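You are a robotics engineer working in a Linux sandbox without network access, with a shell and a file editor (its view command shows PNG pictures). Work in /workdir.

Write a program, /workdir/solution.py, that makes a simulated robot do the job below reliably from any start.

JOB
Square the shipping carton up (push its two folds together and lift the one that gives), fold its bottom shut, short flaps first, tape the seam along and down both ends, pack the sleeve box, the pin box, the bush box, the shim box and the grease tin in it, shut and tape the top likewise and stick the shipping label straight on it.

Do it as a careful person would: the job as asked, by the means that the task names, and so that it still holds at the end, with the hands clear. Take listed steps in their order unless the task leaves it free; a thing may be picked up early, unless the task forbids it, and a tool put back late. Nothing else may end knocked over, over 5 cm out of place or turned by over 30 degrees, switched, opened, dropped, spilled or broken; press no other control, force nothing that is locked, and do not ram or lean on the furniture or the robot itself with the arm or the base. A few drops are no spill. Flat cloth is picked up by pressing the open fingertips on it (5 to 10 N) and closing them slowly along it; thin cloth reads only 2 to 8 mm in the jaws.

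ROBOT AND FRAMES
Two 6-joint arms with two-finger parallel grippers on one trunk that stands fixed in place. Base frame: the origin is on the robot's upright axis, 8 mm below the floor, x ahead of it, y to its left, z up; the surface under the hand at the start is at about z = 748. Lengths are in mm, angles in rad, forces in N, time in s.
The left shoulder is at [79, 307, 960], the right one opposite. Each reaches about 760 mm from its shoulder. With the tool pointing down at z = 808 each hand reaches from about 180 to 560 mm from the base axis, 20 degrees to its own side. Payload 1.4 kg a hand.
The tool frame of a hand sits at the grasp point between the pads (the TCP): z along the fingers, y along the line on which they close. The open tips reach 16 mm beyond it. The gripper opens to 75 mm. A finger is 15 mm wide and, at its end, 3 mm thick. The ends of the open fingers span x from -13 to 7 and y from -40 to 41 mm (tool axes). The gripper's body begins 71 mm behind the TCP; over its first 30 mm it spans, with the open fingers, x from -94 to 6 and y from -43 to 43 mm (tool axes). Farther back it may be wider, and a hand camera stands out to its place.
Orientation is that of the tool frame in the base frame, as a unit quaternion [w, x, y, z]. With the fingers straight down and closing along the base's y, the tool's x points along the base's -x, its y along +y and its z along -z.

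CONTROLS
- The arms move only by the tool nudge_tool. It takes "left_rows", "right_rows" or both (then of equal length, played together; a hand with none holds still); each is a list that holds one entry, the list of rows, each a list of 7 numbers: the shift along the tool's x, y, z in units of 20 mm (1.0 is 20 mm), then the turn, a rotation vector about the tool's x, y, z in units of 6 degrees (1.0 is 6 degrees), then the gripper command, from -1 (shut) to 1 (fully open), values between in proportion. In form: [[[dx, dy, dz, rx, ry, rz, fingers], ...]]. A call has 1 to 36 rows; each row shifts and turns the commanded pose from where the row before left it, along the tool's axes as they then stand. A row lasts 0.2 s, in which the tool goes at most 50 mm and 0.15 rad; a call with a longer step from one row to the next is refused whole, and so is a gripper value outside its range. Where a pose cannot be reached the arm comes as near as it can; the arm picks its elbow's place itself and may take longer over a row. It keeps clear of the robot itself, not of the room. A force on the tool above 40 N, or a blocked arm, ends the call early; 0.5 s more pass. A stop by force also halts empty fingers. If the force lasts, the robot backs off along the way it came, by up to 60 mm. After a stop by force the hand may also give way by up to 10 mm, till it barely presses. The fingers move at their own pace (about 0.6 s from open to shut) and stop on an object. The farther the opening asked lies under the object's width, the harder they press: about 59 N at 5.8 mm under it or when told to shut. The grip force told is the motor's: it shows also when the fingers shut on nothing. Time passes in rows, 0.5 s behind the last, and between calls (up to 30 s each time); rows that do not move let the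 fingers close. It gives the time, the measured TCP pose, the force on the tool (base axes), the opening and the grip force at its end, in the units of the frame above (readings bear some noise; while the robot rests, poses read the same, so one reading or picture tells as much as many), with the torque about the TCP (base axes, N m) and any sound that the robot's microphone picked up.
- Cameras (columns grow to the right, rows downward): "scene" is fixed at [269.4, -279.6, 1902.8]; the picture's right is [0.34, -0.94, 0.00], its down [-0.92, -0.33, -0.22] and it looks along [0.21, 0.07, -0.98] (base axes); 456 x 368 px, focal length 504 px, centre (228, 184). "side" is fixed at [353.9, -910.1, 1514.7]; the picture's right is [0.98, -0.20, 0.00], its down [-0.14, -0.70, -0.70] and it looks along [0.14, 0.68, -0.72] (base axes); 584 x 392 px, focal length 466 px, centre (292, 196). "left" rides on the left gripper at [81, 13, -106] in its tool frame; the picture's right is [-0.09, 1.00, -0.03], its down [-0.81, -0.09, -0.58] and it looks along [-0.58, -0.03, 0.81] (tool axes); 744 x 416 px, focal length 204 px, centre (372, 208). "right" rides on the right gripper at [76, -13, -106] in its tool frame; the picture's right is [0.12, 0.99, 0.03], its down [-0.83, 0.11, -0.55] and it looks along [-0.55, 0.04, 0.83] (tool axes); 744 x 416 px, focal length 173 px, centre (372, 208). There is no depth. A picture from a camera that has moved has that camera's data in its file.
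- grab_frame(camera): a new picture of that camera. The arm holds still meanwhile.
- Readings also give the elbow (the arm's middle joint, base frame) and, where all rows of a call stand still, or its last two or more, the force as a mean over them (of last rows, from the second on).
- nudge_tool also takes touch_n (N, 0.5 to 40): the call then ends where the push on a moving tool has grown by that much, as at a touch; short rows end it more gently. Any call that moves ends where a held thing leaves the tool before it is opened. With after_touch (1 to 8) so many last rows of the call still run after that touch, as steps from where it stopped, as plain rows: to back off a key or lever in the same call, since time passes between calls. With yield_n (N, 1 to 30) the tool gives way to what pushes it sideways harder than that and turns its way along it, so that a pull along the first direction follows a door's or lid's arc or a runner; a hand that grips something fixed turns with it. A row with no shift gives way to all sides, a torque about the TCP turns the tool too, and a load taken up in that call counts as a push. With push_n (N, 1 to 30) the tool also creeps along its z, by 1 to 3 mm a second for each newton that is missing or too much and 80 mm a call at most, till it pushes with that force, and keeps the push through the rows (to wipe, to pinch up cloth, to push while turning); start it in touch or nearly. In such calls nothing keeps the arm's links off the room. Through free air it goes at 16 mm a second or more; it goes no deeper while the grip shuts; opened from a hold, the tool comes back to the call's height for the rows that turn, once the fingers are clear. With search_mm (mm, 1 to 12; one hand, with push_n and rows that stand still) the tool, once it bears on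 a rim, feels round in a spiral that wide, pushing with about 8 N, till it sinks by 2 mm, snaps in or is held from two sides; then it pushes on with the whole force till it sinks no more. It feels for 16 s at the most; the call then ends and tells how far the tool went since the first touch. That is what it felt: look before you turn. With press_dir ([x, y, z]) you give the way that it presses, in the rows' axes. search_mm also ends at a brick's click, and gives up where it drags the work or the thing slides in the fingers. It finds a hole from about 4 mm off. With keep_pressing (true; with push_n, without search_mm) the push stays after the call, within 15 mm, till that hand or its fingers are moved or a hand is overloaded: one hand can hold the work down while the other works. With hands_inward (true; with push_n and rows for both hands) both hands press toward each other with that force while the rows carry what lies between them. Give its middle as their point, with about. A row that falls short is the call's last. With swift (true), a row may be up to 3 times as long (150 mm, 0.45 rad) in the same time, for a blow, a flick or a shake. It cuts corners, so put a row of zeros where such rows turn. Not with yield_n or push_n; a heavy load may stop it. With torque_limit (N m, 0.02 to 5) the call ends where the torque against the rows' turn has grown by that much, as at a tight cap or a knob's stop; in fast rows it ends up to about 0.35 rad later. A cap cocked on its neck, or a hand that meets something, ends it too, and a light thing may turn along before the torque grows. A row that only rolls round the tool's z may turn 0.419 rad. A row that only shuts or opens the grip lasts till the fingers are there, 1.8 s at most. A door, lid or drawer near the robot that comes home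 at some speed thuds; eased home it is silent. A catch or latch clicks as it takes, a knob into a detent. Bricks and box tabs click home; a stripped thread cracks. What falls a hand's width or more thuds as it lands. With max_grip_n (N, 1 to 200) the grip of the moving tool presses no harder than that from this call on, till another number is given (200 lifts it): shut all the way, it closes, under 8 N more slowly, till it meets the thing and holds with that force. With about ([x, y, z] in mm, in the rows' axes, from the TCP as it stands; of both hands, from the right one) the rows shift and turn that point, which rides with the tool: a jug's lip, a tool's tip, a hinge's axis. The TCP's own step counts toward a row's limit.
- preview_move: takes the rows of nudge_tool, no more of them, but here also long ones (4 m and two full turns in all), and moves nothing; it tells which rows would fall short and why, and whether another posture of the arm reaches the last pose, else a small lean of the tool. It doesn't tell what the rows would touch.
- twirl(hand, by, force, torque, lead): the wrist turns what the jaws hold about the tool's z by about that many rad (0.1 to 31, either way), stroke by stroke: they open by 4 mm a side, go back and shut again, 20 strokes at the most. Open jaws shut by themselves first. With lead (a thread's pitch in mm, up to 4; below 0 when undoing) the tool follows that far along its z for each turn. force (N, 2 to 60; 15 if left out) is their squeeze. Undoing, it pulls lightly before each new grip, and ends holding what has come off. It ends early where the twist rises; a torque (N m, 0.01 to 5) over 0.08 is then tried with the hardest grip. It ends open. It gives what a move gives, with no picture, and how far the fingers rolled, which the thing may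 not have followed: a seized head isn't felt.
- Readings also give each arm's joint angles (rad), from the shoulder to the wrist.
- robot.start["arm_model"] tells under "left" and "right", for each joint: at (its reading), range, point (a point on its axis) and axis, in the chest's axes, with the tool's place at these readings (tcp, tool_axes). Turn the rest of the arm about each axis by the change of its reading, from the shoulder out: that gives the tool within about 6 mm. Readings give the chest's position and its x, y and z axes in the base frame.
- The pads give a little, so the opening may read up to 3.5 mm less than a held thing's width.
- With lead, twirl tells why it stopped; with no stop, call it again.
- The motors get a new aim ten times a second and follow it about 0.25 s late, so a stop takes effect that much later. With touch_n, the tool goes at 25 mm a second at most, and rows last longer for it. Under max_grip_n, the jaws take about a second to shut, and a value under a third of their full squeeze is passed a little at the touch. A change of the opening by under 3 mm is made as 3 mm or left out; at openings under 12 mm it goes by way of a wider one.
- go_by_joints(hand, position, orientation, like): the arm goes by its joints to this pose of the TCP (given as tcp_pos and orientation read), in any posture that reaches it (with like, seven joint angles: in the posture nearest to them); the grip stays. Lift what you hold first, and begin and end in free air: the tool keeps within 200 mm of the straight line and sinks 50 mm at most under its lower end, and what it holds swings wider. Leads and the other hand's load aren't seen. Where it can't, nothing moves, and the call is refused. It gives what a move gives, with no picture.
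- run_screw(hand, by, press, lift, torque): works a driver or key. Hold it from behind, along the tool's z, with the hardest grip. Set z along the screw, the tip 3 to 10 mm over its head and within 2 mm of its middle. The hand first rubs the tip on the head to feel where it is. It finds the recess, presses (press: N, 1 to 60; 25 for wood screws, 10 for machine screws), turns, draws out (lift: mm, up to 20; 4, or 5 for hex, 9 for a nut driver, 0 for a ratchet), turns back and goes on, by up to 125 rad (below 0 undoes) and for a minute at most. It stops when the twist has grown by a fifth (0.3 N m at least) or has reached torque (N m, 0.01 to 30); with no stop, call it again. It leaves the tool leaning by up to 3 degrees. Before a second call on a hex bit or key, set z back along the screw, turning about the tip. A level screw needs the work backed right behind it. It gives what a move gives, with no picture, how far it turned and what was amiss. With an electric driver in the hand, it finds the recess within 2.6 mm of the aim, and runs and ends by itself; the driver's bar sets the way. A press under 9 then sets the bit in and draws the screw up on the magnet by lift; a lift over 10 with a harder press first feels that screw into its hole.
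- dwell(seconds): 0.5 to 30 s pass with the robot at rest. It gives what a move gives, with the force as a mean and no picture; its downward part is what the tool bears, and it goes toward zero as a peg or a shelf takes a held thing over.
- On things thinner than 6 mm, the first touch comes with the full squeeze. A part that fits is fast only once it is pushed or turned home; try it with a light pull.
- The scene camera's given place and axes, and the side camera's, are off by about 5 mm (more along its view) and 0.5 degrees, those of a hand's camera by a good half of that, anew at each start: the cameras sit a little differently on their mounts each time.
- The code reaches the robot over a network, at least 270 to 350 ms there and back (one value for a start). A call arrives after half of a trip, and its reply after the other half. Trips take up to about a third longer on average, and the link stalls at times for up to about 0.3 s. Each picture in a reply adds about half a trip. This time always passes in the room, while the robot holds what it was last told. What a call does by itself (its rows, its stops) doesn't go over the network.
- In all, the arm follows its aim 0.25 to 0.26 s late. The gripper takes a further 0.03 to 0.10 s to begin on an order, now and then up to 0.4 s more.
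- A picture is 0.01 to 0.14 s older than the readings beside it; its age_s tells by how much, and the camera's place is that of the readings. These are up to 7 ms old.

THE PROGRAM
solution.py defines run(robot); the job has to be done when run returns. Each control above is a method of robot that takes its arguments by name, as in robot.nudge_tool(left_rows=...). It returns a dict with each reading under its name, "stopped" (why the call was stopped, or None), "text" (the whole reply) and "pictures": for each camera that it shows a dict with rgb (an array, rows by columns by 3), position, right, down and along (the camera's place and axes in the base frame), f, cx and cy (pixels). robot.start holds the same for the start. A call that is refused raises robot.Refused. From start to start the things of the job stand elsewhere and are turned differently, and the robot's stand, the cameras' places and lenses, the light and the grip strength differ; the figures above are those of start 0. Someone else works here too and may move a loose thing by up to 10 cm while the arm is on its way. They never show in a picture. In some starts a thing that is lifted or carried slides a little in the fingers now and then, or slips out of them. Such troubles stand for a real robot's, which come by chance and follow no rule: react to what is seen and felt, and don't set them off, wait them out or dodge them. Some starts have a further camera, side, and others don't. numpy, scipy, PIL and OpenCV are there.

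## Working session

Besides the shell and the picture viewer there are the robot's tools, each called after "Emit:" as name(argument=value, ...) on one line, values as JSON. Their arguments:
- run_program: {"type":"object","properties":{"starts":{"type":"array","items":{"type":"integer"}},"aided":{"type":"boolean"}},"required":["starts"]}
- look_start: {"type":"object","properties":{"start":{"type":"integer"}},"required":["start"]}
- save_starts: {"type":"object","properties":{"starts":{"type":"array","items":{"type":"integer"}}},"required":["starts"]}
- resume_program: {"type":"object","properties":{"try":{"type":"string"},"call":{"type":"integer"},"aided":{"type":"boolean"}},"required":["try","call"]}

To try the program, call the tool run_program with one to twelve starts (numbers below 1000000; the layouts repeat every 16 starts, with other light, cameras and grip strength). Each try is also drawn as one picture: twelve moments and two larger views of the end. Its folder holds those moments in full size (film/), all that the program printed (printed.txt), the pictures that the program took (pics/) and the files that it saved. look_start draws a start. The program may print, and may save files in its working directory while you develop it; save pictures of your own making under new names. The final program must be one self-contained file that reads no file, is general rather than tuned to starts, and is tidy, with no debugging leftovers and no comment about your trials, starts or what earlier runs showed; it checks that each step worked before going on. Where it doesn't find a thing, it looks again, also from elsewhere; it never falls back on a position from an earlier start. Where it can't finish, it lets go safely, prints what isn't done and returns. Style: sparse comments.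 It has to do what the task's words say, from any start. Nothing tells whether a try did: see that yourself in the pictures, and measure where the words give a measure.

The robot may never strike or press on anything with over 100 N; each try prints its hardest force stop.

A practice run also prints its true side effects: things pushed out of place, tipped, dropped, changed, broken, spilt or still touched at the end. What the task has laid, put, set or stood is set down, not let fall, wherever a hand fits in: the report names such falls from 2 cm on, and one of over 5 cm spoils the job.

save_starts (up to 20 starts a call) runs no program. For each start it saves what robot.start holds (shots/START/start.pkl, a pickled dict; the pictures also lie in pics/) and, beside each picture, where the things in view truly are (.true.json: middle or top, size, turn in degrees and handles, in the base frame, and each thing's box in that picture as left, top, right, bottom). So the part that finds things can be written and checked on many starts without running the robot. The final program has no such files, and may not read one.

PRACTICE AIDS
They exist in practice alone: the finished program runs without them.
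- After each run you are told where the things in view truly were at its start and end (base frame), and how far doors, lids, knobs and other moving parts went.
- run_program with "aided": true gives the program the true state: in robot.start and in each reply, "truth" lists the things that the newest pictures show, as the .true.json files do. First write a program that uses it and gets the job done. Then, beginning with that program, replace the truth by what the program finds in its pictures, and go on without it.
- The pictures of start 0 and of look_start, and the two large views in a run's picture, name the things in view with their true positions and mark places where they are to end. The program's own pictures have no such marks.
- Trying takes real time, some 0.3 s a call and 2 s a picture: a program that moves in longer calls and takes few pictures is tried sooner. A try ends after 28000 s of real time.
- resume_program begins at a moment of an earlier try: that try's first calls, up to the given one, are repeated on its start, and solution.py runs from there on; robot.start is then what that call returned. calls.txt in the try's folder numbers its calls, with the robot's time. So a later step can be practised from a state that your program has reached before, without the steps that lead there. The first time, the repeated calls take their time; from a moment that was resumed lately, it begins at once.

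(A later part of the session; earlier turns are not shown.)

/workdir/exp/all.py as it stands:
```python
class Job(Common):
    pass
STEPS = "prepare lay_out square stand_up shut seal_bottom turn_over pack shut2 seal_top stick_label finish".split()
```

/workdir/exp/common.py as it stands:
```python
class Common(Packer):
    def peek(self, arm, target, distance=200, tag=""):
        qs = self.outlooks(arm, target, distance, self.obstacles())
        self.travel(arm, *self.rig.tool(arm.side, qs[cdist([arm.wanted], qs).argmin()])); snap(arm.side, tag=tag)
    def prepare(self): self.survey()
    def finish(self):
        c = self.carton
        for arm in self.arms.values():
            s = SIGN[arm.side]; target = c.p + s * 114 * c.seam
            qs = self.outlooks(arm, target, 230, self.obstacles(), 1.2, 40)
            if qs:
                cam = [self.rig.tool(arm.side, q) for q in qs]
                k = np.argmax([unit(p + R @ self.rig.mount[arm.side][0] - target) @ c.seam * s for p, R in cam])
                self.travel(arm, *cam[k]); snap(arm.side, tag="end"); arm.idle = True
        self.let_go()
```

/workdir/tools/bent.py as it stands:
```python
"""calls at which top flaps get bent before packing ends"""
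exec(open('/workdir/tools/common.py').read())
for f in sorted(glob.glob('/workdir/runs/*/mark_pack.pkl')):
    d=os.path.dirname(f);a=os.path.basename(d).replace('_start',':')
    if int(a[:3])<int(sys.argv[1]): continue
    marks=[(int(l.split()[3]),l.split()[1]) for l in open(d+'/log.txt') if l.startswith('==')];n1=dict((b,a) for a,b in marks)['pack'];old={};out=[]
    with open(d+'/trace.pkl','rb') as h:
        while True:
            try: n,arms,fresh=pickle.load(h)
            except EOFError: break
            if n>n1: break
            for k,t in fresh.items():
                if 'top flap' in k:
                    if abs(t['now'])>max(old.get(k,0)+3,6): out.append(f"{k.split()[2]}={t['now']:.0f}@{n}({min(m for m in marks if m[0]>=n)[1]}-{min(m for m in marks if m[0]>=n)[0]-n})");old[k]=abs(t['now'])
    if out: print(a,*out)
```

```bash
cd /workdir && ./build.py exp/all.py && sed -n 1,380p src/job.py
```

```text
def roller_at(point, pull, lean, hold):
    """The tool's pose for the gun's roller at this point, with the handle leant (degrees) the way of the pull."""
    down = -math.cos(lean * DEG) * EZ - math.sin(lean * DEG) * pull
    R = frame(cross(EZ, pull), down)
    return point + R @ (hold[0] - ROLLER), R @ hold[1], 0


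def roller_edge(hold):
    return (ROLLER - hold[0]) @ hold[1], EZ @ hold[1]


def attempts(done, complaint, count=4):
    """Goes round till something is done."""
    for attempt in range(count + 1):
        if done():
            return
        if attempt == count:
            raise Failure(complaint)
        yield attempt


WORK = Gun.hold(20, 180)
FINGER_RIDGES = np.array([(x, y, -40) for x in (0, -35) for y in (-9, 9)])


class Packer(Handler):
    def drag(self, way, yaw):
        """Slides and turns (degrees) the flat carton under the open fingertips."""
        carton, right = self.carton, self.right
        path = [carton.p + t * way + (body - carton.p) @ turn(t * yaw * DEG * EZ).T
                for t in (0.3, 0.6, 1) for body in carton.bodies()]

        def pose(t, heading, tilt, across):
            point = carton.p + t * way + across * turn(t * yaw * DEG * EZ) @ carton.ahead + 6.3 * EZ
            return tip_at(point, hand(level(heading + t * yaw), tilt), 75, TIP + 5 * EX)

        style = self.arrange(lambda *style: [(path, {"right": pose(t, *style)}) for t in (0, 1)],
                             (-40, 0, -40), (70, 20, 40), "slide the carton", path)
        self.withdraw(self.left)
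        self.travel(right, *shifted(pose(0, *style), 30 * EZ))
        self.go(right, pose(0, *style), at(push=-12 * EZ), at(push=5 * unit(way) - 12 * EZ), speed=40)
        end = pose(1, *style)
        for _ in range(3):
            self.go(right, at(right.aim[0] + (end[0] - right.p) * (1, 1, 0), end[1]), speed=40, spin=0.15, rest=1)
            note("dragged", right.p - end[0], ang("w"))
        self.go(right, (*end, -12 * EZ), at(push=NO_PUSH), shifted(end, 40 * EZ))
        before, carton.p, carton.R = copy.copy(carton), carton.p + way, turn(yaw * DEG * EZ) @ carton.R
        self.watch(before, opening=0)

    def square(self):
        carton, least = self.carton, 90.5
        for _ in attempts(lambda: carton.opening > least * DEG, "the carton does not stay square", 10):
            least -= 1.5 * (carton.opening > 80 * DEG)
            if carton.opening < 8 * DEG:
                self.lay_ready()
            self.push_over()

    def lay_ready(self):
        """Brings the flat carton's folds within reach, and across the right arm, which is too stiff lengthwise."""
        def wish(x, y, yaw):
            # It turns under the fingertips only while it slides.
            return 1 + min((math.hypot(x, y) - 5 * abs(yaw)) / 30, (yaw - self.carton.turn_to(-18) / DEG) / 22)

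        for enough in (0.5, 0.4, 0.3):
            x, y, yaw = self.site(self.carton, Packer.push_over, (-100, -140, -28), (170, 140, 28), enough, wish)
            if math.hypot(x, y) < 8:
                break
            self.drag(vec(x, y, 0), yaw)

    def push_over(self):
        """Holds the lower layer by the left fold, and lifts the right fold and pushes it over toward that."""
        carton, left, right = self.carton, self.left, self.right
        c, u, v, flat = carton.origin(), carton.R[:, 0], carton.R[:, 1], carton.opening < 8 * DEG
        first, last = max(1, carton.opening / DEG - 3), 80 if flat else 146
        shapes = {angle: carton.opened(angle + 1).bodies() for angle in (first, 134, 90, 60)}
        run_up = 16 * u + 30 * EZ if flat else 32 * u

        def pin(along, tilt, lean):
            return tip_at(c + along * u - max(108, 125 - first / 2) * v + CARD * EZ, hand(v, tilt, lean, 90))

        def scoop(angle, across, lean, heading, roll):
            R = turn(heading * DEG * EZ) @ hand(v, 0, lean, roll)
            radial, radius = math.cos(angle * DEG) * u + math.sin(angle * DEG) * EZ, max(130, 146 - angle / 2)
            point = c + 110 * u + across * v + CARD * EZ + radius * radial - 6 * cross(radial, v)
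            return tip_at(point, R, 75, TIP - 40.5 * EY)

        def plan(*style):
            yield shapes[first], {"left": (*shifted(pin(*style[:3]), -15 * v * flat), -12 * EZ)}
            for angle, blocks in shapes.items():
                yield blocks, {"left": pin(*style[:3]),
                               "right": shifted(scoop(angle, *style[3:]), 16 * u * (angle == first))}
            yield shapes[first], {"right": shifted(scoop(first, *style[3:]), run_up)}
            if flat:
                yield (), {"right": shifted(scoop(25, *style[3:]), 32 * u + 12 * v)}

        def arc(start, end):
            return [scoop(angle, *style[3:]) for angle in np.linspace(start, end, 2 + int(abs(end - start) / 10))[1:]]

        style = self.arrange(plan, (12 if flat else -20, 30, -25, -36, 34, -30, -20),
                             (30, 36 + first / 3, 10, -20, 50, 20, 20), "square the carton", shapes[134] + 25 * EZ)
        reached = first
        if self.pin_down(pin(*style[:3]), v, flat):
            pose, pinned = scoop(first, *style[3:]), left.p[2]
            self.travel(right, *shifted(pose, run_up))
            self.go(right, shifted(pose, 16 * u), speed=30)
            self.settle(right, within=1)
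            self.go(right, shifted(pose, 14 * u - 5 * EZ), shifted(pose, -9 * u - 5 * EZ), speed=20, rest=1)
            note("scoop1", (right.p - pose[0]) @ carton.R, ang("w"))
            while reached < last and -2.5 < left.p[2] - pinned < 4:
                start, reached = reached, min(last, reached + 7 + reached / 3)
                self.go(right, *arc(start, reached), speed=min(70, 20 + reached))
                note("  ", round(reached), round(left.p[2] - pinned, 1), (right.p - right.aim[0]) @ carton.R, ang("w"))
            self.robot.dwell(seconds=2 if flat else 10)
            start, reached = reached, max(first, 0.75 * reached - 19)
            self.go(right, *arc(start, reached), speed=70)
            self.go(right, shifted(scoop(reached, *style[3:]), 45 * u), speed=25)
        self.go(left, at(push=NO_PUSH), at(left.aim[0] + 25 * EZ - (30 if reached > 8 else 5) * v))
        left.idle = right.idle = True
        vars(carton).update(vars(carton.opened(reached + 1)))
        self.watch(*map(carton.opened, (2, 25, 55, 85)), opening=0.15)

    def pin_down(self, pose, inward, flat):
        """Presses the left fingertips on the lower flap; of a flat carton only a rim stands out, which is felt for."""
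        left = self.left

        def press(pose):
            self.go(left, pose, speed=20, rest=1)
            touch = left.p[2]
            self.go(left, at(push=1.5 * inward - 12 * EZ), rest=2)
            note("  pin", touch - pose[0][2], left.p - pose[0], ang("w"))
            return touch, left.p[2]

        self.travel(left, *shifted(pose, 25 * EZ - 20 * inward))
        if not flat:
            self.go(left, shifted(pose, 8 * EZ - 5 * inward), speed=40)
            self.settle(left)
            press(shifted(pose, -5 * EZ))
            return True
        touch, table = press(shifted(pose, -12 * EZ - 15 * inward))
        pose = shifted(pose, (touch + CARD + 4.5 - pose[0][2]) * EZ)
        for _ in range(4):
            self.go(left, at(push=NO_PUSH), at(left.aim[0] + 16 * EZ), shifted(pose, -15 * inward),
                    shifted(pose, -8 * inward), speed=40)
            self.settle(left, within=1)
            self.go(left, shifted(pose, 6 * inward), speed=20, rest=1)
            note("pin0", (left.p - pose[0]) @ self.carton.R)
            step = press(shifted(pose, 7 * inward - 9 * EZ))[1] - table
            note("step", round(step, 1))
            if 1.8 < step < 5.5:
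                return True
            pose = shifted(pose, np.clip(CARD - step, -1.5, 1) * EZ + 4 * inward)
        return False

    def tip_up(self, x, y, heading):
        """Stands the lying carton on its far end: lifts its upper flap, carries it pinched and eases it over."""
        carton, arm = self.carton, self.right
        u, v, yaw = carton.seam, carton.ahead, carton.turn_to(heading)
        own = carton.bodies() - carton.p
        flap = int(np.argmax(own.mean(1) @ (EZ - v)))
        far, near, half = (own @ v).max(), (own @ v).min(), own[..., 2].max()
        heel, tip = far * v - half * EZ, (near + 22) * v + (half - CARD / 2) * EZ
        first, last = carton.p + heel, vec(x, y, self.rig.table) - turn(yaw * EZ) @ (half * v)
        stages = {}
        for angle in (0, 8, 16, 25, 32, 37, 42, 47, 52, 55, 65, 74, 82, 90):
            t = np.clip((angle - 32) / 20, 0, 1)
            R = turn(t * yaw * EZ) @ turn(-angle * DEG * u)
            p = first + t * (last - first) - R @ heel + 25 * (25 < angle < 55) * EZ
            stages[angle] = p, R, p + np.delete(own, flap, axis=0) @ R.T

        def pose(angle, style, opening, back=0):
            p, R, _ = stages[angle]
            along, heading = style
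            askew = turn((angle - np.clip(angle, 25, 65)) * DEG * u)
            return tip_at(p + R @ (tip + along * u - back * v),
                          R @ askew @ hand(v, 90, heading, -90 * SIGN[arm.side]), opening)

        def plan(*style):
            yield 0.97 - abs(style[0] - 3) / 45
            for angle, opening, back in ((0, 40, 31), (90, 40, 30), (65, 0, 0), (52, 0, 0), (32, 0, 0), (25, 0, 0),
                                         (0, 40, 0)):
                yield stages[angle][2], {arm.side: pose(angle, style, opening, back)}

        style = self.arrange(plan, (-50, -40), (50, 40), "stand the carton up",
                             [body for p, R, _ in list(stages.values())[4:] for body in p + own @ R.T])
        self.travel(arm, *pose(0, style, 40, 31))
        self.go(arm, pose(0, style, 40), speed=50)
        self.settle(arm)
        self.go(arm, *[pose(a, style, 16) for a in (0, 8, 16, 25)], speed=50, rest=1)
        self.grip(arm, 0)
        note(ang("w"), arm.p - arm.aim[0], arm.gap)
        reached, before = 25, copy.copy(carton)
        if arm.gap > 1:
            self.go(arm, at(push=1.7 * EZ), *[pose(a, style, 0) for a in (32, 37, 42, 47, 52)],
                    speed=70, spin=0.3, rest=1)
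            self.settle(arm, within=4)
            note(ang("w"), arm.p - arm.aim[0], arm.gap)
            reached = 52
        if arm.gap > 1:
            self.go(arm, (*pose(55, style, 0), NO_PUSH), pose(65, style, 0), pose(74, style, 0), speed=45, spin=0.3)
            note(ang("w"), arm.p - arm.aim[0], arm.gap)
            reached = 74
        if arm.gap > 1:
            self.go(arm, pose(82, style, 16), pose(90, style, 16), speed=45, spin=0.3, rest=1)
            reached = 90
        self.go(arm, at(opening=40, push=NO_PUSH), at(), pose(reached, style, 40, 35), speed=60)
        arm.idle = True
        carton.p, carton.R = stages[90][0], stages[90][1] @ carton.R
        self.watch(*[before] * (reached < 90), opening=0.1, flaps=0.1)

    def shift(self, x, y, heading, within=21):
        """Slides the standing carton."""
        carton = self.carton
        for _ in range(3):
            yaw, way = carton.turn_to(heading), vec(x, y, carton.p[2]) - carton.p
            if np.linalg.norm(way) < within and abs(yaw) < within / 3 * DEG:
                break
            self.clasp([(carton.p + t * way, turn(t * yaw * EZ), 0) for t in np.linspace(0, 1, 5)], 6 + carton.upper,
                       (75, 0, 5), (80, 0, 27))

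    def lay_over(self):
        """Rolls the standing carton onto its far side."""
        carton = self.carton
        held, stages = carton.p - 20 * carton.ahead, []
        for angle in range(0, 91, 15):
            R = turn(-angle * DEG * carton.seam)
            p = held + 0.6 * angle * carton.ahead
            p[2] = self.rig.table - ((carton.bodies() - held) @ R.T)[..., 2].min() + 8 * (0 < angle < 60)
            stages.append((p, R, 0.9 * (0 < angle < 90)))
        self.clasp(stages, 7, (78, 0, 0), (88, 90, 0))

    def clasp(self, stages, squeeze, low, high):
        """Moves the carton between the left pads and the right fingertips through (held point, turn, lift) stages."""
        carton = self.carton
        u, v, held = carton.seam, carton.ahead, stages[0][0]
        path = [p + (carton.bodies() - held) @ R.T for p, R, _ in stages]
        yaws = [math.atan2(R @ u @ v, R @ u @ u) for _, R, _ in stages]

        def hands(k, style, off=0, force=squeeze):
            p, R, lift = stages[k]
            pitch, spin, up, tilt, lean, roll, follow = style
            pads = R @ turn(spin * DEG * u) @ hand(u, pitch)
            prop = turn((yaws[-1] / 2 + follow * (yaws[k] - yaws[-1] / 2)) * EZ) @ hand(v, tilt, lean, -roll)
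            return {"left": (*tip_at(p + up * EZ - (116 + off) * R @ u, pads, 50), lift * EZ + force * R @ u),
                    "right": (*tip_at(p + up * EZ + (117 + off) * R @ u, prop), lift * EZ - force * R @ u)}

        def plan(*style):
            for k in range(len(stages) - 1, -1, -2):
                yield path[k], hands(k, style)
            for k in (0, -1):
                yield path[k], hands(k, style, 25, 0)

        style = self.arrange(plan, (*low, 0, 25, 0, 0), (*high, 70, 70, 110, 1), "move the carton", np.vstack(path))
        for side, arm in self.arms.items():
            self.travel(arm, *hands(0, style, 25)[side][:3])
        self.move(**hands(0, style, 8, 0), speed=50)
        self.settle(*self.arms.values())
        self.both([hands(0, style, 0, force) for force in range(squeeze + 1)], speed=20)
        for k in range(1, len(stages)):
            self.both([hands(k, style)], speed=50, spin=0.3, rest=1)
            if len(stages) > 5: note("  roll", k, ang("ltf", "rtf", "ftf", "ktf"), self.left.p - self.left.aim[0], self.right.p - self.right.aim[0])
        note(ang("w"), self.left.p - self.left.aim[0], self.right.p - self.right.aim[0])
        self.both([hands(-1, style, 0, force) for force in range(squeeze, -1, -1)] + [hands(-1, style, 25, 0)],
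                  speed=40)
        self.left.idle = self.right.idle = True
        before, (p, R, _) = copy.copy(carton), stages[-1]
        carton.p, carton.R = p + R @ (carton.p - held), R @ carton.R
        self.watch(before)

    def true_up(self):
        """Pushes the standing carton's two sharper edges together, each between the fingertips of a hand."""
        carton, skew = self.carton, np.sign(90 * DEG - self.carton.opening)

        def corner(opening):
            point = carton.R @ (LENGTH * EX + skew * WIDTH * vec(math.cos(opening), 0, math.sin(opening))) / 2
            return point * np.sign(point @ carton.seam)

        def fork(s, radius, force, tilt, lean, roll):
            R = hand(carton.ahead, tilt, s * lean, -s * roll)
            span = abs(R[:, 1] @ cross(EZ, out))
            return *tip_at(carton.p + 35 * EZ + s * (radius + 16 - 18 * span) * out, R, 36), -s * force * out

        def hands(style, radius, force=0):
            return {"left": fork(-1, radius, force, *style[:3]), "right": fork(1, radius, force, *style[3:])}

        def plan(*style):
            for _, R, *_ in hands(style, first).values():
                yield 1.3 * abs(R[:, 1] @ cross(EZ, out)) - 1.5 * abs(R[:, 1] @ out) - 0.2
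            for blocks, radius in ((carton.bodies(), first + 25), (carton.bodies(), first), ((), last)):
                yield blocks, hands(style, radius)

        out = unit(corner(carton.opening))
        first, last = np.linalg.norm([corner(carton.opening), corner(90 * DEG)], axis=1)
        style = self.arrange(plan, (-30, 10, -110) * 2, (70, 75, 130) * 2, "true the carton up")
        for side, arm in self.arms.items():
            self.travel(arm, *hands(style, first + 25)[side][:3])
        self.both([hands(style, first), hands(style, last, 1.1)], speed=20, rest=1)
        self.settle(*self.arms.values(), within=3)
        note("  true", ang("w"))
        self.both([hands(style, last + 5), hands(style, first + 25)], speed=30)
        self.left.idle = self.right.idle = True
        before, carton.opening = copy.copy(carton), 90 * DEG
        carton.R = turn(cross(unit(corner(90 * DEG)), out)) @ carton.R
        self.watch(before, opening=0.1)

    def bend(self, poses, first, last, force):
        """Follows the flaps from their first angles (one for each hand), pushing as hard as they turn out to need,
        and keeps the fingertips from sliding to the creases."""
        arms = [self.arms[side] for side in first]
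        floor = vec(*first.values())
        angles, forces, spans, asked = floor, np.full(len(arms), force), 0 * floor, floor.min()
        for _ in range(13):
            steps = np.linspace(asked, min(last, angles.min() + 12 + asked / 6), 5)[1:]
            asked = steps[-1]
            if self.move(**{side: [poses(side, a, 0, f * min(1, a / 12), span) for a in np.maximum(steps, first[side])]
                            for side, f, span in zip(first, forces, spans)}, speed=40, rest=1):
                break
            outward = {side: poses(side, asked, span=1)[0] - poses(side, asked)[0] for side in first}
            lag, slid = np.transpose([(unit(arm.push), outward[arm.side]) @ (arm.aim[0] - arm.p) for arm in arms])
            angles, forces = np.maximum(asked, floor) - lag, np.clip(forces + 0.09 * lag, 0.4 * force, 2 * force)
            note(" ", round(asked), angles, forces, slid - spans, ang("lbf", "rbf", "fbf", "kbf") if not self.carton.upper else ang("ltf", "rtf", "ftf", "ktf"))
            if asked == last and angles.min() > last - 3 or (slid - spans).max() > 32:
                break
            spans = np.clip(slid - 5, 0, 22)
        return np.clip(angles, 0, last)

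    def crease(self, toward, goal, force, slope, low, high, aid=None):
        """Folds two opposite flaps at once, so that the pushes cancel. The right hand's flap faces this way."""
        carton, before, ahead = self.carton, copy.deepcopy(self.carton), self.carton.ahead
        hinges = {side: carton.hinge(s * toward) for side, s in SIGN.items()}
        numbers = [hinge[0] for hinge in hinges.values()]
        start = min(0, *carton.flaps[carton.upper, numbers] / DEG + 5)
        whole = carton.bodies()
        rest = np.delete(whole, [3 * k + 1 + carton.upper for k in numbers + [1, 3]], axis=0)

        def plough(style, side):
            """The tool's axes, and its leading finger edge as inward + i upward and along the seam."""
            s = SIGN[side]
            tilt, lean, roll = np.reshape(style[1:], (2, 3))[int(s > 0)]
            R = hand(ahead, tilt, s * lean, -s * roll)
            edge = min(FINGER_RIDGES @ R.T, key=lambda edge: math.atan2(edge[2], -s * edge @ toward))
            return R, edge @ (1j * EZ - s * toward), edge @ carton.seam

        def pose(style, side, angle, off=0, force=0, span=0):
            s, (R, edge, along), tilt = SIGN[side], plough(style, side), max(0, slope - angle) * DEG
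            point = on_flap(hinges[side], angle, FLAP - 19 * math.cos(tilt), 19 * math.sin(tilt))
            point += (s * style[0] * min(1, 0.4 + angle / 80) - 19 * along / abs(edge) * (slope > 30)) * carton.seam
            point -= 55 * carton.seam * bool(aid and s < 0)
            slant = turn(max(slope, angle) * DEG * cross(hinges[side][2], EZ))
            inward = -slant @ hinges[side][2]
            return *tip_at(point - (off + 3) * inward + span * slant @ EZ, R), force * inward

        def plan(*style):
            yield 1 - style[0] / 80
            for side in SIGN if slope > 30 else ():
                yield 1.1 - abs(90 - np.angle(plough(style, side)[1], deg=True) - slope) / 15
            for blocks, angle, off in ((rest, goal, 0), (whole, start, 20), (rest, 0.6 * goal - 15, 20), (rest, 30, 0),
                                       (rest, 55, 0)):
                yield blocks, {side: pose(style, side, angle, off) for side in SIGN}
            for up in (0, 70) if aid else ():
                yield (), {"left": pose(style, "left", aid), "right": self.bar(up)}

        def touch(*sides):
            for side in sides:
                self.travel(self.arms[side], *poses(side, start, 20)[:3])
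            self.move(**{side: poses(side, start, 8) for side in sides}, speed=40)
            self.settle(*[self.arms[side] for side in sides])
            self.move(**{side: poses(side, 0) for side in sides}, speed=20)

        poses = functools.partial(pose, self.arrange(plan, low, high, "fold the flaps"))
        if aid:
            away = self.hold_down(numbers[0], aid, [poses("left", 0, 20), poses("left", aid)])
            touch("left")
            self.bend(poses, {"left": 0}, aid, force)
            carton.flaps[carton.upper, numbers[0]] = aid * DEG
            self.go(self.right, at(push=NO_PUSH), away, speed=70)
            note("away", ang("ltf", "rtf", "ftf", "ktf"))
            touch("right")
        else:
            touch("left", "right")
        reached = self.bend(poses, {"left": aid or 0, "right": 0}, goal, force)
```

Emit:
run_program(starts=[235,236,238,239,240,241], aided=true)

```text
start 235: the program ran to its end; ended at 1765 s after 797 calls; force stops 0; side effects: none; picture: runs/119_start235/film.png
truly, at the start (base frame, mm): shipping carton middle [452.0, -324.0, 736.0], turned -99.0 degrees; sleeve box middle [344.0, -115.0, 748.0], turned -22.0 degrees; shipping carton inside top [411.0, -317.0, 813.0], turned -99.0 degrees; pin box middle [356.0, -5.0, 748.0], turned -13.0 degrees; bush box middle [387.0, 83.0, 750.0], turned 176.0 degrees; shim box middle [513.0, 121.0, 747.0], turned 78.0 degrees; grease tin middle [465.0, -124.0, 750.0], turned -170.0 degrees; shipping label middle [613.0, -49.0, 809.0], turned -95.0 degrees; shipping carton front bottom flap middle [367.0, -310.0, 736.0], turned to 0.0 degrees (shut 90.0, open 0.0); shipping carton left bottom flap middle [377.0, -276.0, 743.0], turned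 to 0.0 degrees (shut 90.0, open 0.0); shipping carton back bottom flap middle [343.0, -457.0, 745.0], turned to 0.0 degrees (shut 90.0, open 0.0); shipping carton left wall middle [458.0, -289.0, 743.0], turned to 2.0 degrees (shut 90.0, open 0.0); shipping carton back wall middle [428.0, -472.0, 745.0], turned to 178.0 degrees (shut 90.0, open 0.0); shipping carton left top flap middle [539.0, -303.0, 743.0], turned to 0.0 degrees (shut 90.0, open 0.0); shipping carton front top flap middle [538.0, -338.0, 736.0], turned to 0.0 degrees (shut 90.0, open 0.0); shipping carton back top flap middle [513.0, -486.0, 745.0], turned to 0.0 degrees (shut 90.0, open 0.0)
truly, at the end (base frame, mm): shipping carton middle [527.0, -201.0, 784.0], turned -50.0 degrees; sleeve box middle [436.0, -214.0, 755.0], turned 130.0 degrees; shipping carton inside top [468.0, -251.0, 742.0], turned -50.0 degrees; pin box middle [498.0, -291.0, 755.0], turned -49.0 degrees; bush box middle [421.0, -200.0, 785.0], turned 130.0 degrees; shim box middle [506.0, -300.0, 782.0], turned -49.0 degrees; grease tin middle [466.0, -254.0, 784.0], turned 103.0 degrees; shipping label middle [497.0, -228.0, 834.0], turned -140.0 degrees; shipping carton back top flap middle [440.0, -277.0, 832.0], turned to 90.2 degrees (shut 90.0, open 0.0); shipping carton back wall middle [411.0, -301.0, 784.0], turned to 90.7 degrees (shut 90.0, open 0.0); shipping carton right top flap middle [516.0, -308.0, 828.0], turned to 90.0 degrees (shut 90.0, open 0.0); shipping carton left top flap middle [422.0, -195.0, 828.0], turned to 90.0 degrees (shut 90.0, open 0.0); shipping carton front top flap middle [498.0, -226.0, 832.0], turned to 90.3 degrees (shut 90.0, open 0.0); shipping carton back bottom flap middle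 [440.0, -277.0, 736.0], turned to 90.0 degrees (shut 90.0, open 0.0); shipping carton left wall middle [397.0, -166.0, 784.0], turned to 89.3 degrees (shut 90.0, open 0.0); shipping carton left bottom flap middle [422.0, -195.0, 740.0], turned to 89.7 degrees (shut 90.0, open 0.0)
truly, parts that move: shipping carton front bottom flap turns from 90 (shut) to 0 (open) degrees: 0 at the start, -0.8 to 90.4 on the way, 90 at the end; shipping carton left bottom flap turns from 90 (shut) to 0 (open) degrees: 0 at the start, 0 to 151.6 on the way, 89.7 at the end; shipping carton back bottom flap turns from 90 (shut) to 0 (open) degrees: 0 at the start, -4.7 to 90.4 on the way, 90 at the end; shipping carton left wall turns from 90 (shut) to 0 (open) degrees: 2 at the start, 2 to 122.1 on the way, 89.3 at the end; shipping carton back wall turns from 90 (shut) to 0 (open) degrees: 178 at the start, 45 to 178 on the way, 90.7 at the end; shipping carton left top flap turns from 90 (shut) to 0 (open) degrees: 0 at the start, 0 to 110.4 on the way, 90 at the end; shipping carton front top flap turns from 90 (shut) to 0 (open) degrees: 0 at the start, -1.3 to 90.3 on the way, 90.3 at the end; shipping carton back top flap turns from 90 (shut) to 0 (open) degrees: 0 at the start, -6 to 90.3 on the way, 90.2 at the end

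start 236: the program ran to its end; ended at 1944 s after 884 calls; force stops 0; side effects: none; picture: runs/119_start236/film.png
truly, at the start (base frame, mm): shipping carton middle [515.0, -272.0, 741.0], turned -108.0 degrees; sleeve box middle [403.0, -51.0, 754.0], turned -31.0 degrees; shipping carton inside top [475.0, -259.0, 818.0], turned -108.0 degrees; pin box middle [361.0, 77.0, 754.0], turned 43.0 degrees; bush box middle [452.0, 43.0, 757.0], turned -81.0 degrees; shim box middle [524.0, 59.0, 753.0], turned 9.0 degrees; grease tin middle [633.0, -161.0, 754.0], turned 27.0 degrees; shipping label middle [605.0, -46.0, 815.0], turned -94.0 degrees; shipping carton front bottom flap middle [433.0, -245.0, 741.0], turned to 0.0 degrees (shut 90.0, open 0.0); shipping carton left bottom flap middle [447.0, -213.0, 748.0], turned to 0.0 degrees (shut 90.0, open 0.0); shipping carton back bottom flap middle [386.0, -388.0, 750.0], turned to 0.0 degrees (shut 90.0, open 0.0); shipping carton left wall middle [526.0, -239.0, 748.0], turned to 2.0 degrees (shut 90.0, open 0.0); shipping carton right bottom flap middle [379.0, -422.0, 744.0], turned to -0.0 degrees (shut 90.0, open 0.0); shipping carton back wall middle [468.0, -414.0, 750.0], turned to 178.0 degrees (shut 90.0, open 0.0); shipping carton left top flap middle [604.0, -264.0, 748.0], turned to 0.0 degrees (shut 90.0, open 0.0); shipping carton front top flap middle [597.0, -299.0, 741.0], turned to 0.0 degrees (shut 90.0, open 0.0)
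truly, at the end (base frame, mm): shipping carton middle [522.0, -200.0, 789.0], turned -50.0 degrees; sleeve box middle [436.0, -218.0, 761.0], turned 129.0 degrees; shipping carton inside top [463.0, -249.0, 747.0], turned -50.0 degrees; pin box middle [499.0, -287.0, 762.0], turned -51.0 degrees; bush box middle [426.0, -199.0, 793.0], turned 130.0 degrees; shim box middle [512.0, -298.0, 790.0], turned -49.0 degrees; grease tin middle [466.0, -254.0, 791.0], turned -178.0 degrees; shipping label middle [492.0, -231.0, 840.0], turned -140.0 degrees; shipping carton back top flap middle [435.0, -276.0, 838.0], turned to 90.1 degrees (shut 90.0, open 0.0); shipping carton back wall middle [405.0, -301.0, 789.0], turned to 91.4 degrees (shut 90.0, open 0.0); shipping carton right top flap middle [510.0, -308.0, 834.0], turned to 90.0 degrees (shut 90.0, open 0.0); shipping carton left top flap middle [417.0, -193.0, 834.0], turned to 89.9 degrees (shut 90.0, open 0.0); shipping carton front top flap middle [492.0, -224.0, 837.0], turned to 90.3 degrees (shut 90.0, open 0.0); shipping carton back bottom flap middle [435.0, -276.0, 741.0], turned to 90.0 degrees (shut 90.0, open 0.0); shipping carton left wall middle [392.0, -164.0, 789.0], turned to 88.6 degrees (shut 90.0, open 0.0); shipping carton left bottom flap middle [417.0, -193.0, 745.0], turned to 89.7 degrees (shut 90.0, open 0.0)
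truly, parts that move: shipping carton front bottom flap turns from 90 (shut) to 0 (open) degrees: 0 at the start, 0 to 90.3 on the way, 90 at the end; shipping carton left bottom flap turns from 90 (shut) to 0 (open) degrees: 0 at the start, 0 to 152 on the way, 89.7 at the end; shipping carton back bottom flap turns from 90 (shut) to 0 (open) degrees: 0 at the start, -1.4 to 90.3 on the way, 90 at the end; shipping carton left wall turns from 90 (shut) to 0 (open) degrees: 2 at the start, 2 to 135 on the way, 88.6 at the end; shipping carton right bottom flap turns from 90 (shut) to 0 (open) degrees: -0 at the start, -1.3 to 149.9 on the way, 89.7 at the end; shipping carton back wall turns from 90 (shut) to 0 (open) degrees: 178 at the start, 45 to 178 on the way, 91.4 at the end; shipping carton left top flap turns from 90 (shut) to 0 (open) degrees: 0 at the start, -3.8 to 106.9 on the way, 89.9 at the end; shipping carton front top flap turns from 90 (shut) to 0 (open) degrees: 0 at the start, -0.2 to 90.3 on the way, 90.3 at the end

start 238: the program ran to its end; ended at 1735 s after 776 calls; force stops 0; side effects: none; picture: runs/119_start238/film.png
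truly, at the start (base frame, mm): sleeve box middle [386.0, 37.0, 746.0], turned 12.0 degrees; shipping carton inside top [521.0, -104.0, 809.0], turned -139.0 degrees; pin box middle [517.0, 218.0, 746.0], turned 42.0 degrees; bush box middle [377.0, -60.0, 748.0], turned -61.0 degrees; shim box middle [374.0, 175.0, 745.0], turned 177.0 degrees; grease tin middle [551.0, 60.0, 745.0], turned -4.0 degrees; shipping label middle [691.0, 65.0, 806.0], turned -81.0 degrees; red tape gun middle [515.0, -566.0, 760.0], turned 58.0 degrees; shipping carton right wall middle [409.0, -257.0, 735.0], turned to 2.0 degrees (shut 90.0, open 0.0); shipping carton back top flap middle [492.0, -299.0, 742.0], turned to 0.0 degrees (shut 90.0, open 0.0); shipping carton back wall middle [436.0, -234.0, 742.0], turned to 178.0 degrees (shut 90.0, open 0.0); shipping carton right bottom flap middle [355.0, -195.0, 735.0], turned to -0.0 degrees (shut 90.0, open 0.0); shipping carton back bottom flap middle [379.0, -169.0, 742.0], turned to 0.0 degrees (shut 90.0, open 0.0)
truly, at the end (base frame, mm): shipping carton middle [502.0, -168.0, 781.0], turned -51.0 degrees; sleeve box middle [406.0, -176.0, 753.0], turned 131.0 degrees; shipping carton inside top [442.0, -216.0, 739.0], turned -51.0 degrees; pin box middle [476.0, -260.0, 753.0], turned -49.0 degrees; bush box middle [399.0, -167.0, 785.0], turned -50.0 degrees; shim box middle [484.0, -269.0, 782.0], turned 131.0 degrees; grease tin middle [440.0, -217.0, 782.0], turned 78.0 degrees; shipping label middle [472.0, -192.0, 831.0], turned -141.0 degrees; shipping carton back top flap middle [411.0, -239.0, 829.0], turned to 90.1 degrees (shut 90.0, open 0.0); shipping carton back wall middle [381.0, -263.0, 781.0],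 turned to 89.8 degrees (shut 90.0, open 0.0); shipping carton right top flap middle [488.0, -273.0, 825.0], turned to 90.0 degrees (shut 90.0, open 0.0); shipping carton left top flap middle [395.0, -158.0, 825.0], turned to 90.0 degrees (shut 90.0, open 0.0); shipping carton back bottom flap middle [411.0, -239.0, 733.0], turned to 90.0 degrees (shut 90.0, open 0.0); shipping carton front top flap middle [472.0, -191.0, 829.0], turned to 90.3 degrees (shut 90.0, open 0.0); red tape gun middle [503.0, -559.0, 760.0], turned 47.0 degrees; shipping carton left wall middle [371.0, -128.0, 781.0], turned to 90.2 degrees (shut 90.0, open 0.0)
truly, parts that move: shipping carton right wall turns from 90 (shut) to 0 (open) degrees: 2 at the start, 2 to 135 on the way, 90.2 at the end; shipping carton back top flap turns from 90 (shut) to 0 (open) degrees: 0 at the start, 0 to 90.3 on the way, 90.1 at the end; shipping carton back wall turns from 90 (shut) to 0 (open) degrees: 178 at the start, 45 to 178 on the way, 89.8 at the end; shipping carton right bottom flap turns from 90 (shut) to 0 (open) degrees: -0 at the start, -0 to 149.3 on the way, 89.7 at the end; shipping carton back bottom flap turns from 90 (shut) to 0 (open) degrees: 0 at the start, -1.6 to 90.3 on the way, 90 at the end; shipping carton front bottom flap turns from 90 (shut) to 0 (open) degrees: 0 at the start, 0 to 90.3 on the way, 90 at the end; shipping carton left bottom flap turns from 90 (shut) to 0 (open) degrees: 0 at the start, 0 to 146.9 on the way, 89.7 at the end; shipping carton right top flap turns from 90 (shut) to 0 (open) degrees: -0 at the start, -1.3 to 99.4 on the way, 90 at the end

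start 239: the program ran to its end; ended at 1768 s after 818 calls; force stops 1, the hardest at 40 N; side effects: none; picture: runs/119_start239/film.png
truly, at the start (base frame, mm): sleeve box middle [316.0, -39.0, 753.0], turned -126.0 degrees; shipping carton inside top [467.0, -161.0, 816.0], turned -105.0 degrees; pin box middle [378.0, 89.0, 753.0], turned 8.0 degrees; bush box middle [392.0, 238.0, 755.0], turned -2.0 degrees; shim box middle [538.0, 181.0, 751.0], turned -29.0 degrees; grease tin middle [413.0, 13.0, 753.0], turned 114.0 degrees; shipping label middle [561.0, 33.0, 813.0], turned -92.0 degrees; shipping carton front bottom flap middle [425.0, -150.0, 739.0], turned to 0.0 degrees (shut 90.0, open 0.0); shipping carton left bottom flap middle [437.0, -117.0, 746.0], turned to 0.0 degrees (shut 90.0, open 0.0); shipping carton back bottom flap middle [386.0, -295.0, 748.0], turned to 0.0 degrees (shut 90.0, open 0.0); label feeder middle [587.0, 32.0, 775.0], turned -92.0 degrees; shipping carton right bottom flap middle [381.0, -330.0, 742.0], turned to -0.0 degrees (shut 90.0, open 0.0); shipping carton left wall middle [517.0, -138.0, 746.0], turned to 2.0 degrees (shut 90.0, open 0.0); shipping carton back wall middle [470.0, -317.0, 748.0], turned to 178.0 degrees (shut 90.0, open 0.0); shipping carton right wall middle [461.0, -351.0, 742.0], turned to 2.0 degrees (shut 90.0, open 0.0); shipping carton left top flap middle [597.0, -159.0, 746.0], turned to 0.0 degrees (shut 90.0, open 0.0)
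truly, at the end (base frame, mm): shipping carton middle [505.0, -167.0, 787.0], turned -52.0 degrees; sleeve box middle [413.0, -176.0, 760.0], turned 128.0 degrees; shipping carton inside top [445.0, -214.0, 745.0], turned -52.0 degrees; pin box middle [478.0, -258.0, 760.0], turned -52.0 degrees; shim box middle [485.0, -269.0, 789.0], turned 127.0 degrees; grease tin middle [445.0, -217.0, 790.0], turned -2.0 degrees; shipping label middle [474.0, -190.0, 837.0], turned -141.0 degrees; shipping carton back top flap middle [415.0, -239.0, 835.0], turned to 90.1 degrees (shut 90.0, open 0.0); shipping carton back wall middle [385.0, -263.0, 787.0], turned to 90.3 degrees (shut 90.0, open 0.0); shipping carton right top flap middle [491.0, -273.0, 832.0], turned to 90.0 degrees (shut 90.0, open 0.0); shipping carton left top flap middle [400.0, -157.0, 832.0], turned to 90.0 degrees (shut 90.0, open 0.0); shipping carton right wall middle [514.0, -303.0, 787.0], turned to 89.7 degrees (shut 90.0, open 0.0); shipping carton back bottom flap middle [415.0, -239.0, 739.0], turned to 90.0 degrees (shut 90.0, open 0.0); shipping carton front top flap middle [475.0, -190.0, 835.0], turned to 90.3 degrees (shut 90.0, open 0.0); shipping carton right bottom flap middle [491.0, -273.0, 743.0], turned to 89.7 degrees (shut 90.0, open 0.0); shipping carton left wall middle [376.0, -127.0, 787.0], turned to 89.7 degrees (shut 90.0, open 0.0)
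truly, parts that move: shipping carton front bottom flap turns from 90 (shut) to 0 (open) degrees: 0 at the start, 0 to 90.3 on the way, 90 at the end; shipping carton left bottom flap turns from 90 (shut) to 0 (open) degrees: 0 at the start, 0 to 148.3 on the way, 89.7 at the end; shipping carton back bottom flap turns from 90 (shut) to 0 (open) degrees: 0 at the start, -1.5 to 90.3 on the way, 90 at the end; shipping carton right bottom flap turns from 90 (shut) to 0 (open) degrees: -0 at the start, -1.9 to 151.6 on the way, 89.7 at the end; shipping carton left wall turns from 90 (shut) to 0 (open) degrees: 2 at the start, 2 to 92.4 on the way, 89.7 at the end; shipping carton back wall turns from 90 (shut) to 0 (open) degrees: 178 at the start, 45.1 to 178 on the way, 90.3 at the end; shipping carton right wall turns from 90 (shut) to 0 (open) degrees: 2 at the start, 2 to 134.9 on the way, 89.7 at the end; shipping carton left top flap turns from 90 (shut) to 0 (open) degrees: 0 at the start, -1 to 106 on the way, 90 at the end

start 240: the program ran to its end; ended at 2007 s after 955 calls; force stops 0; side effects: none; picture: runs/119_start240/film.png
truly, at the start (base frame, mm): sleeve box middle [539.0, -131.0, 762.0], turned 173.0 degrees; shipping carton inside top [496.0, -296.0, 826.0], turned -112.0 degrees; pin box middle [407.0, 14.0, 762.0], turned -2.0 degrees; bush box middle [411.0, 147.0, 764.0], turned 132.0 degrees; shim box middle [615.0, 108.0, 761.0], turned -66.0 degrees; grease tin middle [473.0, -54.0, 762.0], turned -70.0 degrees; shipping label middle [618.0, -21.0, 823.0], turned -89.0 degrees; shipping carton front bottom flap middle [455.0, -280.0, 749.0], turned to 0.0 degrees (shut 90.0, open 0.0); shipping carton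 left bottom flap middle [472.0, -249.0, 756.0], turned to 0.0 degrees (shut 90.0, open 0.0); shipping carton back bottom flap middle [400.0, -419.0, 758.0], turned to 0.0 degrees (shut 90.0, open 0.0); shipping carton right bottom flap middle [391.0, -453.0, 752.0], turned to -0.0 degrees (shut 90.0, open 0.0); shipping carton left wall middle [549.0, -279.0, 756.0], turned to 2.0 degrees (shut 90.0, open 0.0); shipping carton back wall middle [480.0, -451.0, 758.0], turned to 178.0 degrees (shut 90.0, open 0.0); shipping carton left top flap middle [625.0, -310.0, 756.0], turned to 0.0 degrees (shut 90.0, open 0.0); shipping carton front top flap middle [616.0, -344.0, 749.0], turned to 0.0 degrees (shut 90.0, open 0.0); shipping carton back top flap middle [560.0, -483.0, 758.0], turned to 0.0 degrees (shut 90.0, open 0.0)
truly, at the end (base frame, mm): shipping carton middle [504.0, -175.0, 797.0], turned -52.0 degrees; sleeve box middle [412.0, -187.0, 769.0], turned 127.0 degrees; shipping carton inside top [444.0, -222.0, 755.0], turned -52.0 degrees; pin box middle [471.0, -263.0, 769.0], turned -52.0 degrees; bush box middle [400.0, -173.0, 799.0], turned 127.0 degrees; shim box middle [475.0, -273.0, 796.0], turned 128.0 degrees; grease tin middle [439.0, -228.0, 797.0], turned 16.0 degrees; shipping label middle [471.0, -204.0, 848.0], turned -142.0 degrees; shipping carton back top flap middle [413.0, -246.0, 846.0], turned to 90.2 degrees (shut 90.0, open 0.0); shipping carton back wall middle [383.0, -270.0, 797.0], turned to 90.3 degrees (shut 90.0, open 0.0); shipping carton right top flap middle [489.0, -280.0, 842.0], turned to 89.9 degrees (shut 90.0, open 0.0); shipping carton left top flap middle [399.0, -164.0, 842.0], turned to 89.9 degrees (shut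 90.0, open 0.0); shipping carton back bottom flap middle [413.0, -246.0, 749.0], turned to 90.0 degrees (shut 90.0, open 0.0); shipping carton front top flap middle [474.0, -198.0, 845.0], turned to 90.2 degrees (shut 90.0, open 0.0); shipping carton left wall middle [375.0, -134.0, 797.0], turned to 89.7 degrees (shut 90.0, open 0.0); shipping carton left bottom flap middle [399.0, -164.0, 753.0], turned to 89.7 degrees (shut 90.0, open 0.0)
truly, parts that move: shipping carton front bottom flap turns from 90 (shut) to 0 (open) degrees: 0 at the start, -1.5 to 90.5 on the way, 90 at the end; shipping carton left bottom flap turns from 90 (shut) to 0 (open) degrees: 0 at the start, 0 to 155.7 on the way, 89.7 at the end; shipping carton back bottom flap turns from 90 (shut) to 0 (open) degrees: 0 at the start, -1.5 to 90.5 on the way, 90 at the end; shipping carton right bottom flap turns from 90 (shut) to 0 (open) degrees: -0 at the start, -0 to 152.1 on the way, 89.7 at the end; shipping carton left wall turns from 90 (shut) to 0 (open) degrees: 2 at the start, 2 to 135 on the way, 89.7 at the end; shipping carton back wall turns from 90 (shut) to 0 (open) degrees: 178 at the start, 45 to 178 on the way, 90.3 at the end; shipping carton left top flap turns from 90 (shut) to 0 (open) degrees: 0 at the start, -0.5 to 107.3 on the way, 89.9 at the end; shipping carton front top flap turns from 90 (shut) to 0 (open) degrees: 0 at the start, -1.1 to 90.3 on the way, 90.2 at the end

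start 241: the program ran to its end; ended at 1661 s after 719 calls; force stops 0; side effects: none; picture: runs/119_start241/film.png
truly, at the start (base frame, mm): shipping carton middle [389.0, -196.0, 737.0], turned -102.0 degrees; sleeve box middle [451.0, 171.0, 749.0], turned -138.0 degrees; shipping carton inside top [347.0, -187.0, 814.0], turned -102.0 degrees; pin box middle [298.0, 66.0, 749.0], turned 98.0 degrees; bush box middle [386.0, -1.0, 751.0], turned -170.0 degrees; shim box middle [313.0, 209.0, 748.0], turned -15.0 degrees; grease tin middle [382.0, 96.0, 751.0], turned -1.0 degrees; shipping label middle [517.0, 45.0, 810.0], turned -87.0 degrees; shipping carton back wall middle [358.0, -342.0, 746.0], turned to 178.0 degrees (shut 90.0, open 0.0); shipping carton left wall middle [396.0, -161.0, 744.0], turned to 2.0 degrees (shut 90.0, open 0.0); shipping carton front bottom flap middle [304.0, -178.0, 737.0], turned to 0.0 degrees (shut 90.0, open 0.0); shipping carton back bottom flap middle [274.0, -325.0, 746.0], turned to 0.0 degrees (shut 90.0, open 0.0); shipping carton left bottom flap middle [315.0, -145.0, 744.0], turned to 0.0 degrees (shut 90.0, open 0.0); shipping carton front top flap middle [473.0, -213.0, 737.0], turned to 0.0 degrees (shut 90.0, open 0.0); shipping carton back top flap middle [443.0, -360.0, 746.0], turned to 0.0 degrees (shut 90.0, open 0.0); shipping carton right wall middle [351.0, -377.0, 740.0], turned to 2.0 degrees (shut 90.0, open 0.0)
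truly, at the end (base frame, mm): sleeve box middle [428.0, -170.0, 756.0], turned -50.0 degrees; shipping carton inside top [460.0, -204.0, 743.0], turned -50.0 degrees; pin box middle [495.0, -247.0, 757.0], turned -49.0 degrees; bush box middle [416.0, -157.0, 787.0], turned -50.0 degrees; grease tin middle [458.0, -209.0, 786.0], turned -33.0 degrees; shipping label middle [488.0, -180.0, 836.0], turned -139.0 degrees; shipping carton back top flap middle [431.0, -230.0, 833.0], turned to 90.1 degrees (shut 90.0, open 0.0); shipping carton back wall middle [401.0, -254.0, 785.0], turned to 90.4 degrees (shut 90.0, open 0.0); red tape gun middle [390.0, -568.0, 764.0], turned 25.0 degrees; shipping carton right top flap middle [507.0, -261.0, 829.0], turned to 90.0 degrees (shut 90.0, open 0.0); shipping carton left top flap middle [412.0, -148.0, 829.0], turned to 90.0 degrees (shut 90.0, open 0.0); shipping carton right wall middle [532.0, -290.0, 785.0], turned to 89.6 degrees (shut 90.0, open 0.0); shipping carton back bottom flap middle [431.0, -230.0, 737.0], turned to 90.0 degrees (shut 90.0, open 0.0); shipping carton front top flap middle [489.0, -179.0, 833.0], turned to 90.3 degrees (shut 90.0, open 0.0); shipping carton right bottom flap middle [507.0, -261.0, 741.0], turned to 89.7 degrees (shut 90.0, open 0.0); shipping carton left wall middle [388.0, -119.0, 785.0], turned to 89.6 degrees (shut 90.0, open 0.0)
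truly, parts that move: shipping carton back wall turns from 90 (shut) to 0 (open) degrees: 178 at the start, 45 to 178 on the way, 90.4 at the end; shipping carton left wall turns from 90 (shut) to 0 (open) degrees: 2 at the start, 2 to 91.9 on the way, 89.6 at the end; shipping carton front bottom flap turns from 90 (shut) to 0 (open) degrees: 0 at the start, 0 to 90.4 on the way, 90 at the end; shipping carton back bottom flap turns from 90 (shut) to 0 (open) degrees: 0 at the start, -1.1 to 90.4 on the way, 90 at the end; shipping carton left bottom flap turns from 90 (shut) to 0 (open) degrees: 0 at the start, 0 to 152.1 on the way, 89.7 at the end; shipping carton front top flap turns from 90 (shut) to 0 (open) degrees: 0 at the start, -0.3 to 90.3 on the way, 90.3 at the end; shipping carton back top flap turns from 90 (shut) to 0 (open) degrees: 0 at the start, 0 to 90.3 on the way, 90.1 at the end; shipping carton right wall turns from 90 (shut) to 0 (open) degrees: 2 at the start, 2 to 135 on the way, 89.6 at the end
```

```bash
cd /workdir; for d in runs/119_*; do echo == $d; grep -E 'MISSED|FAIL|SHORT|STOP|ASTRAY|^label' $d/log.txt | cut -c1-200; done; python3 tools/drops.py 119 | tail -32; python3 tools/bent.py 119
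```

```text
== runs/119_start235
ASTRAY sleeve box
STOP 538 stopped in row 8 (left hand): the held thing left the tool; the commanded pose is now the measured one
MISSED the shim box has slipped out of the fingers
label 0.71 [   3.4   -0.5 -100.3] -0.4
== runs/119_start236
MISSED the sleeve box has moved
STOP 798 stopped in row 5 (right hand): the held thing left the tool; the commanded pose is now the measured one
MISSED the tape gun has slipped out of the fingers
label 0.79 [   2.5   -2.3 -100.6] -0.2
== runs/119_start238
label 0.81 [   4.9    1.  -100.9] -0.3
== runs/119_start239
STOP 138 stopped in row 6 (right hand): the force on the tool passed its limit at 40 N (the readings are from after the
STOP 382 stopped in row 4 (left hand): the held thing left the tool; the commanded pose is now the measured one
MISSED the sleeve box has slipped out of the fingers
STOP 555 stopped in row 4 (right hand): the held thing left the tool; the commanded pose is now the measured one
MISSED the bush box has slipped out of the fingers
label 0.85 [   4.4    2.4 -100.6] -0.6
== runs/119_start240
MISSED the tape gun has slid in the fingers
MISSED the pin box has moved
label 0.83 [  0.5  -1.  -99.9] -0.6
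== runs/119_start241
label 0.8 [  4.5   1.1 -99.9] -0.3
shim  6 along across fall moved tilt: mean [ 4.8  0.3  0.7 -0.3  0.7] sd [3.1 4.1 1.5 0.5 1.1] max [9.1 8.4 4.  0.9 3. ]
greas 6 along across fall moved tilt: mean [ 1.5 -0.8  0.   0.1  0.3] sd [1.5 2.  0.  0.3 0.5] max [2.9 3.8 0.  0.5 1. ]
sleev 6 along across fall moved tilt: mean [-0.9 -1.3  0.5  0.2  0.5] sd [1.8 1.6 0.8 0.6 0.5] max [4.3 3.9 2.  0.9 1. ]
pin b 6 along across fall moved tilt: mean [ 4.8 -0.   0.  -0.1  0.3] sd [2.1 2.2 0.  0.4 0.5] max [8.5 3.5 0.  0.7 1. ]
bush  6 along across fall moved tilt: mean [-2.8 -1.5  0.   0.   9.7] sd [ 3.   2.5  0.   0.2 20.7] max [ 7.1  3.8  0.   0.5 56. ]
119:238 front=8@336(turn_over-12)
119:240 front=6@440(turn_over-9)
```

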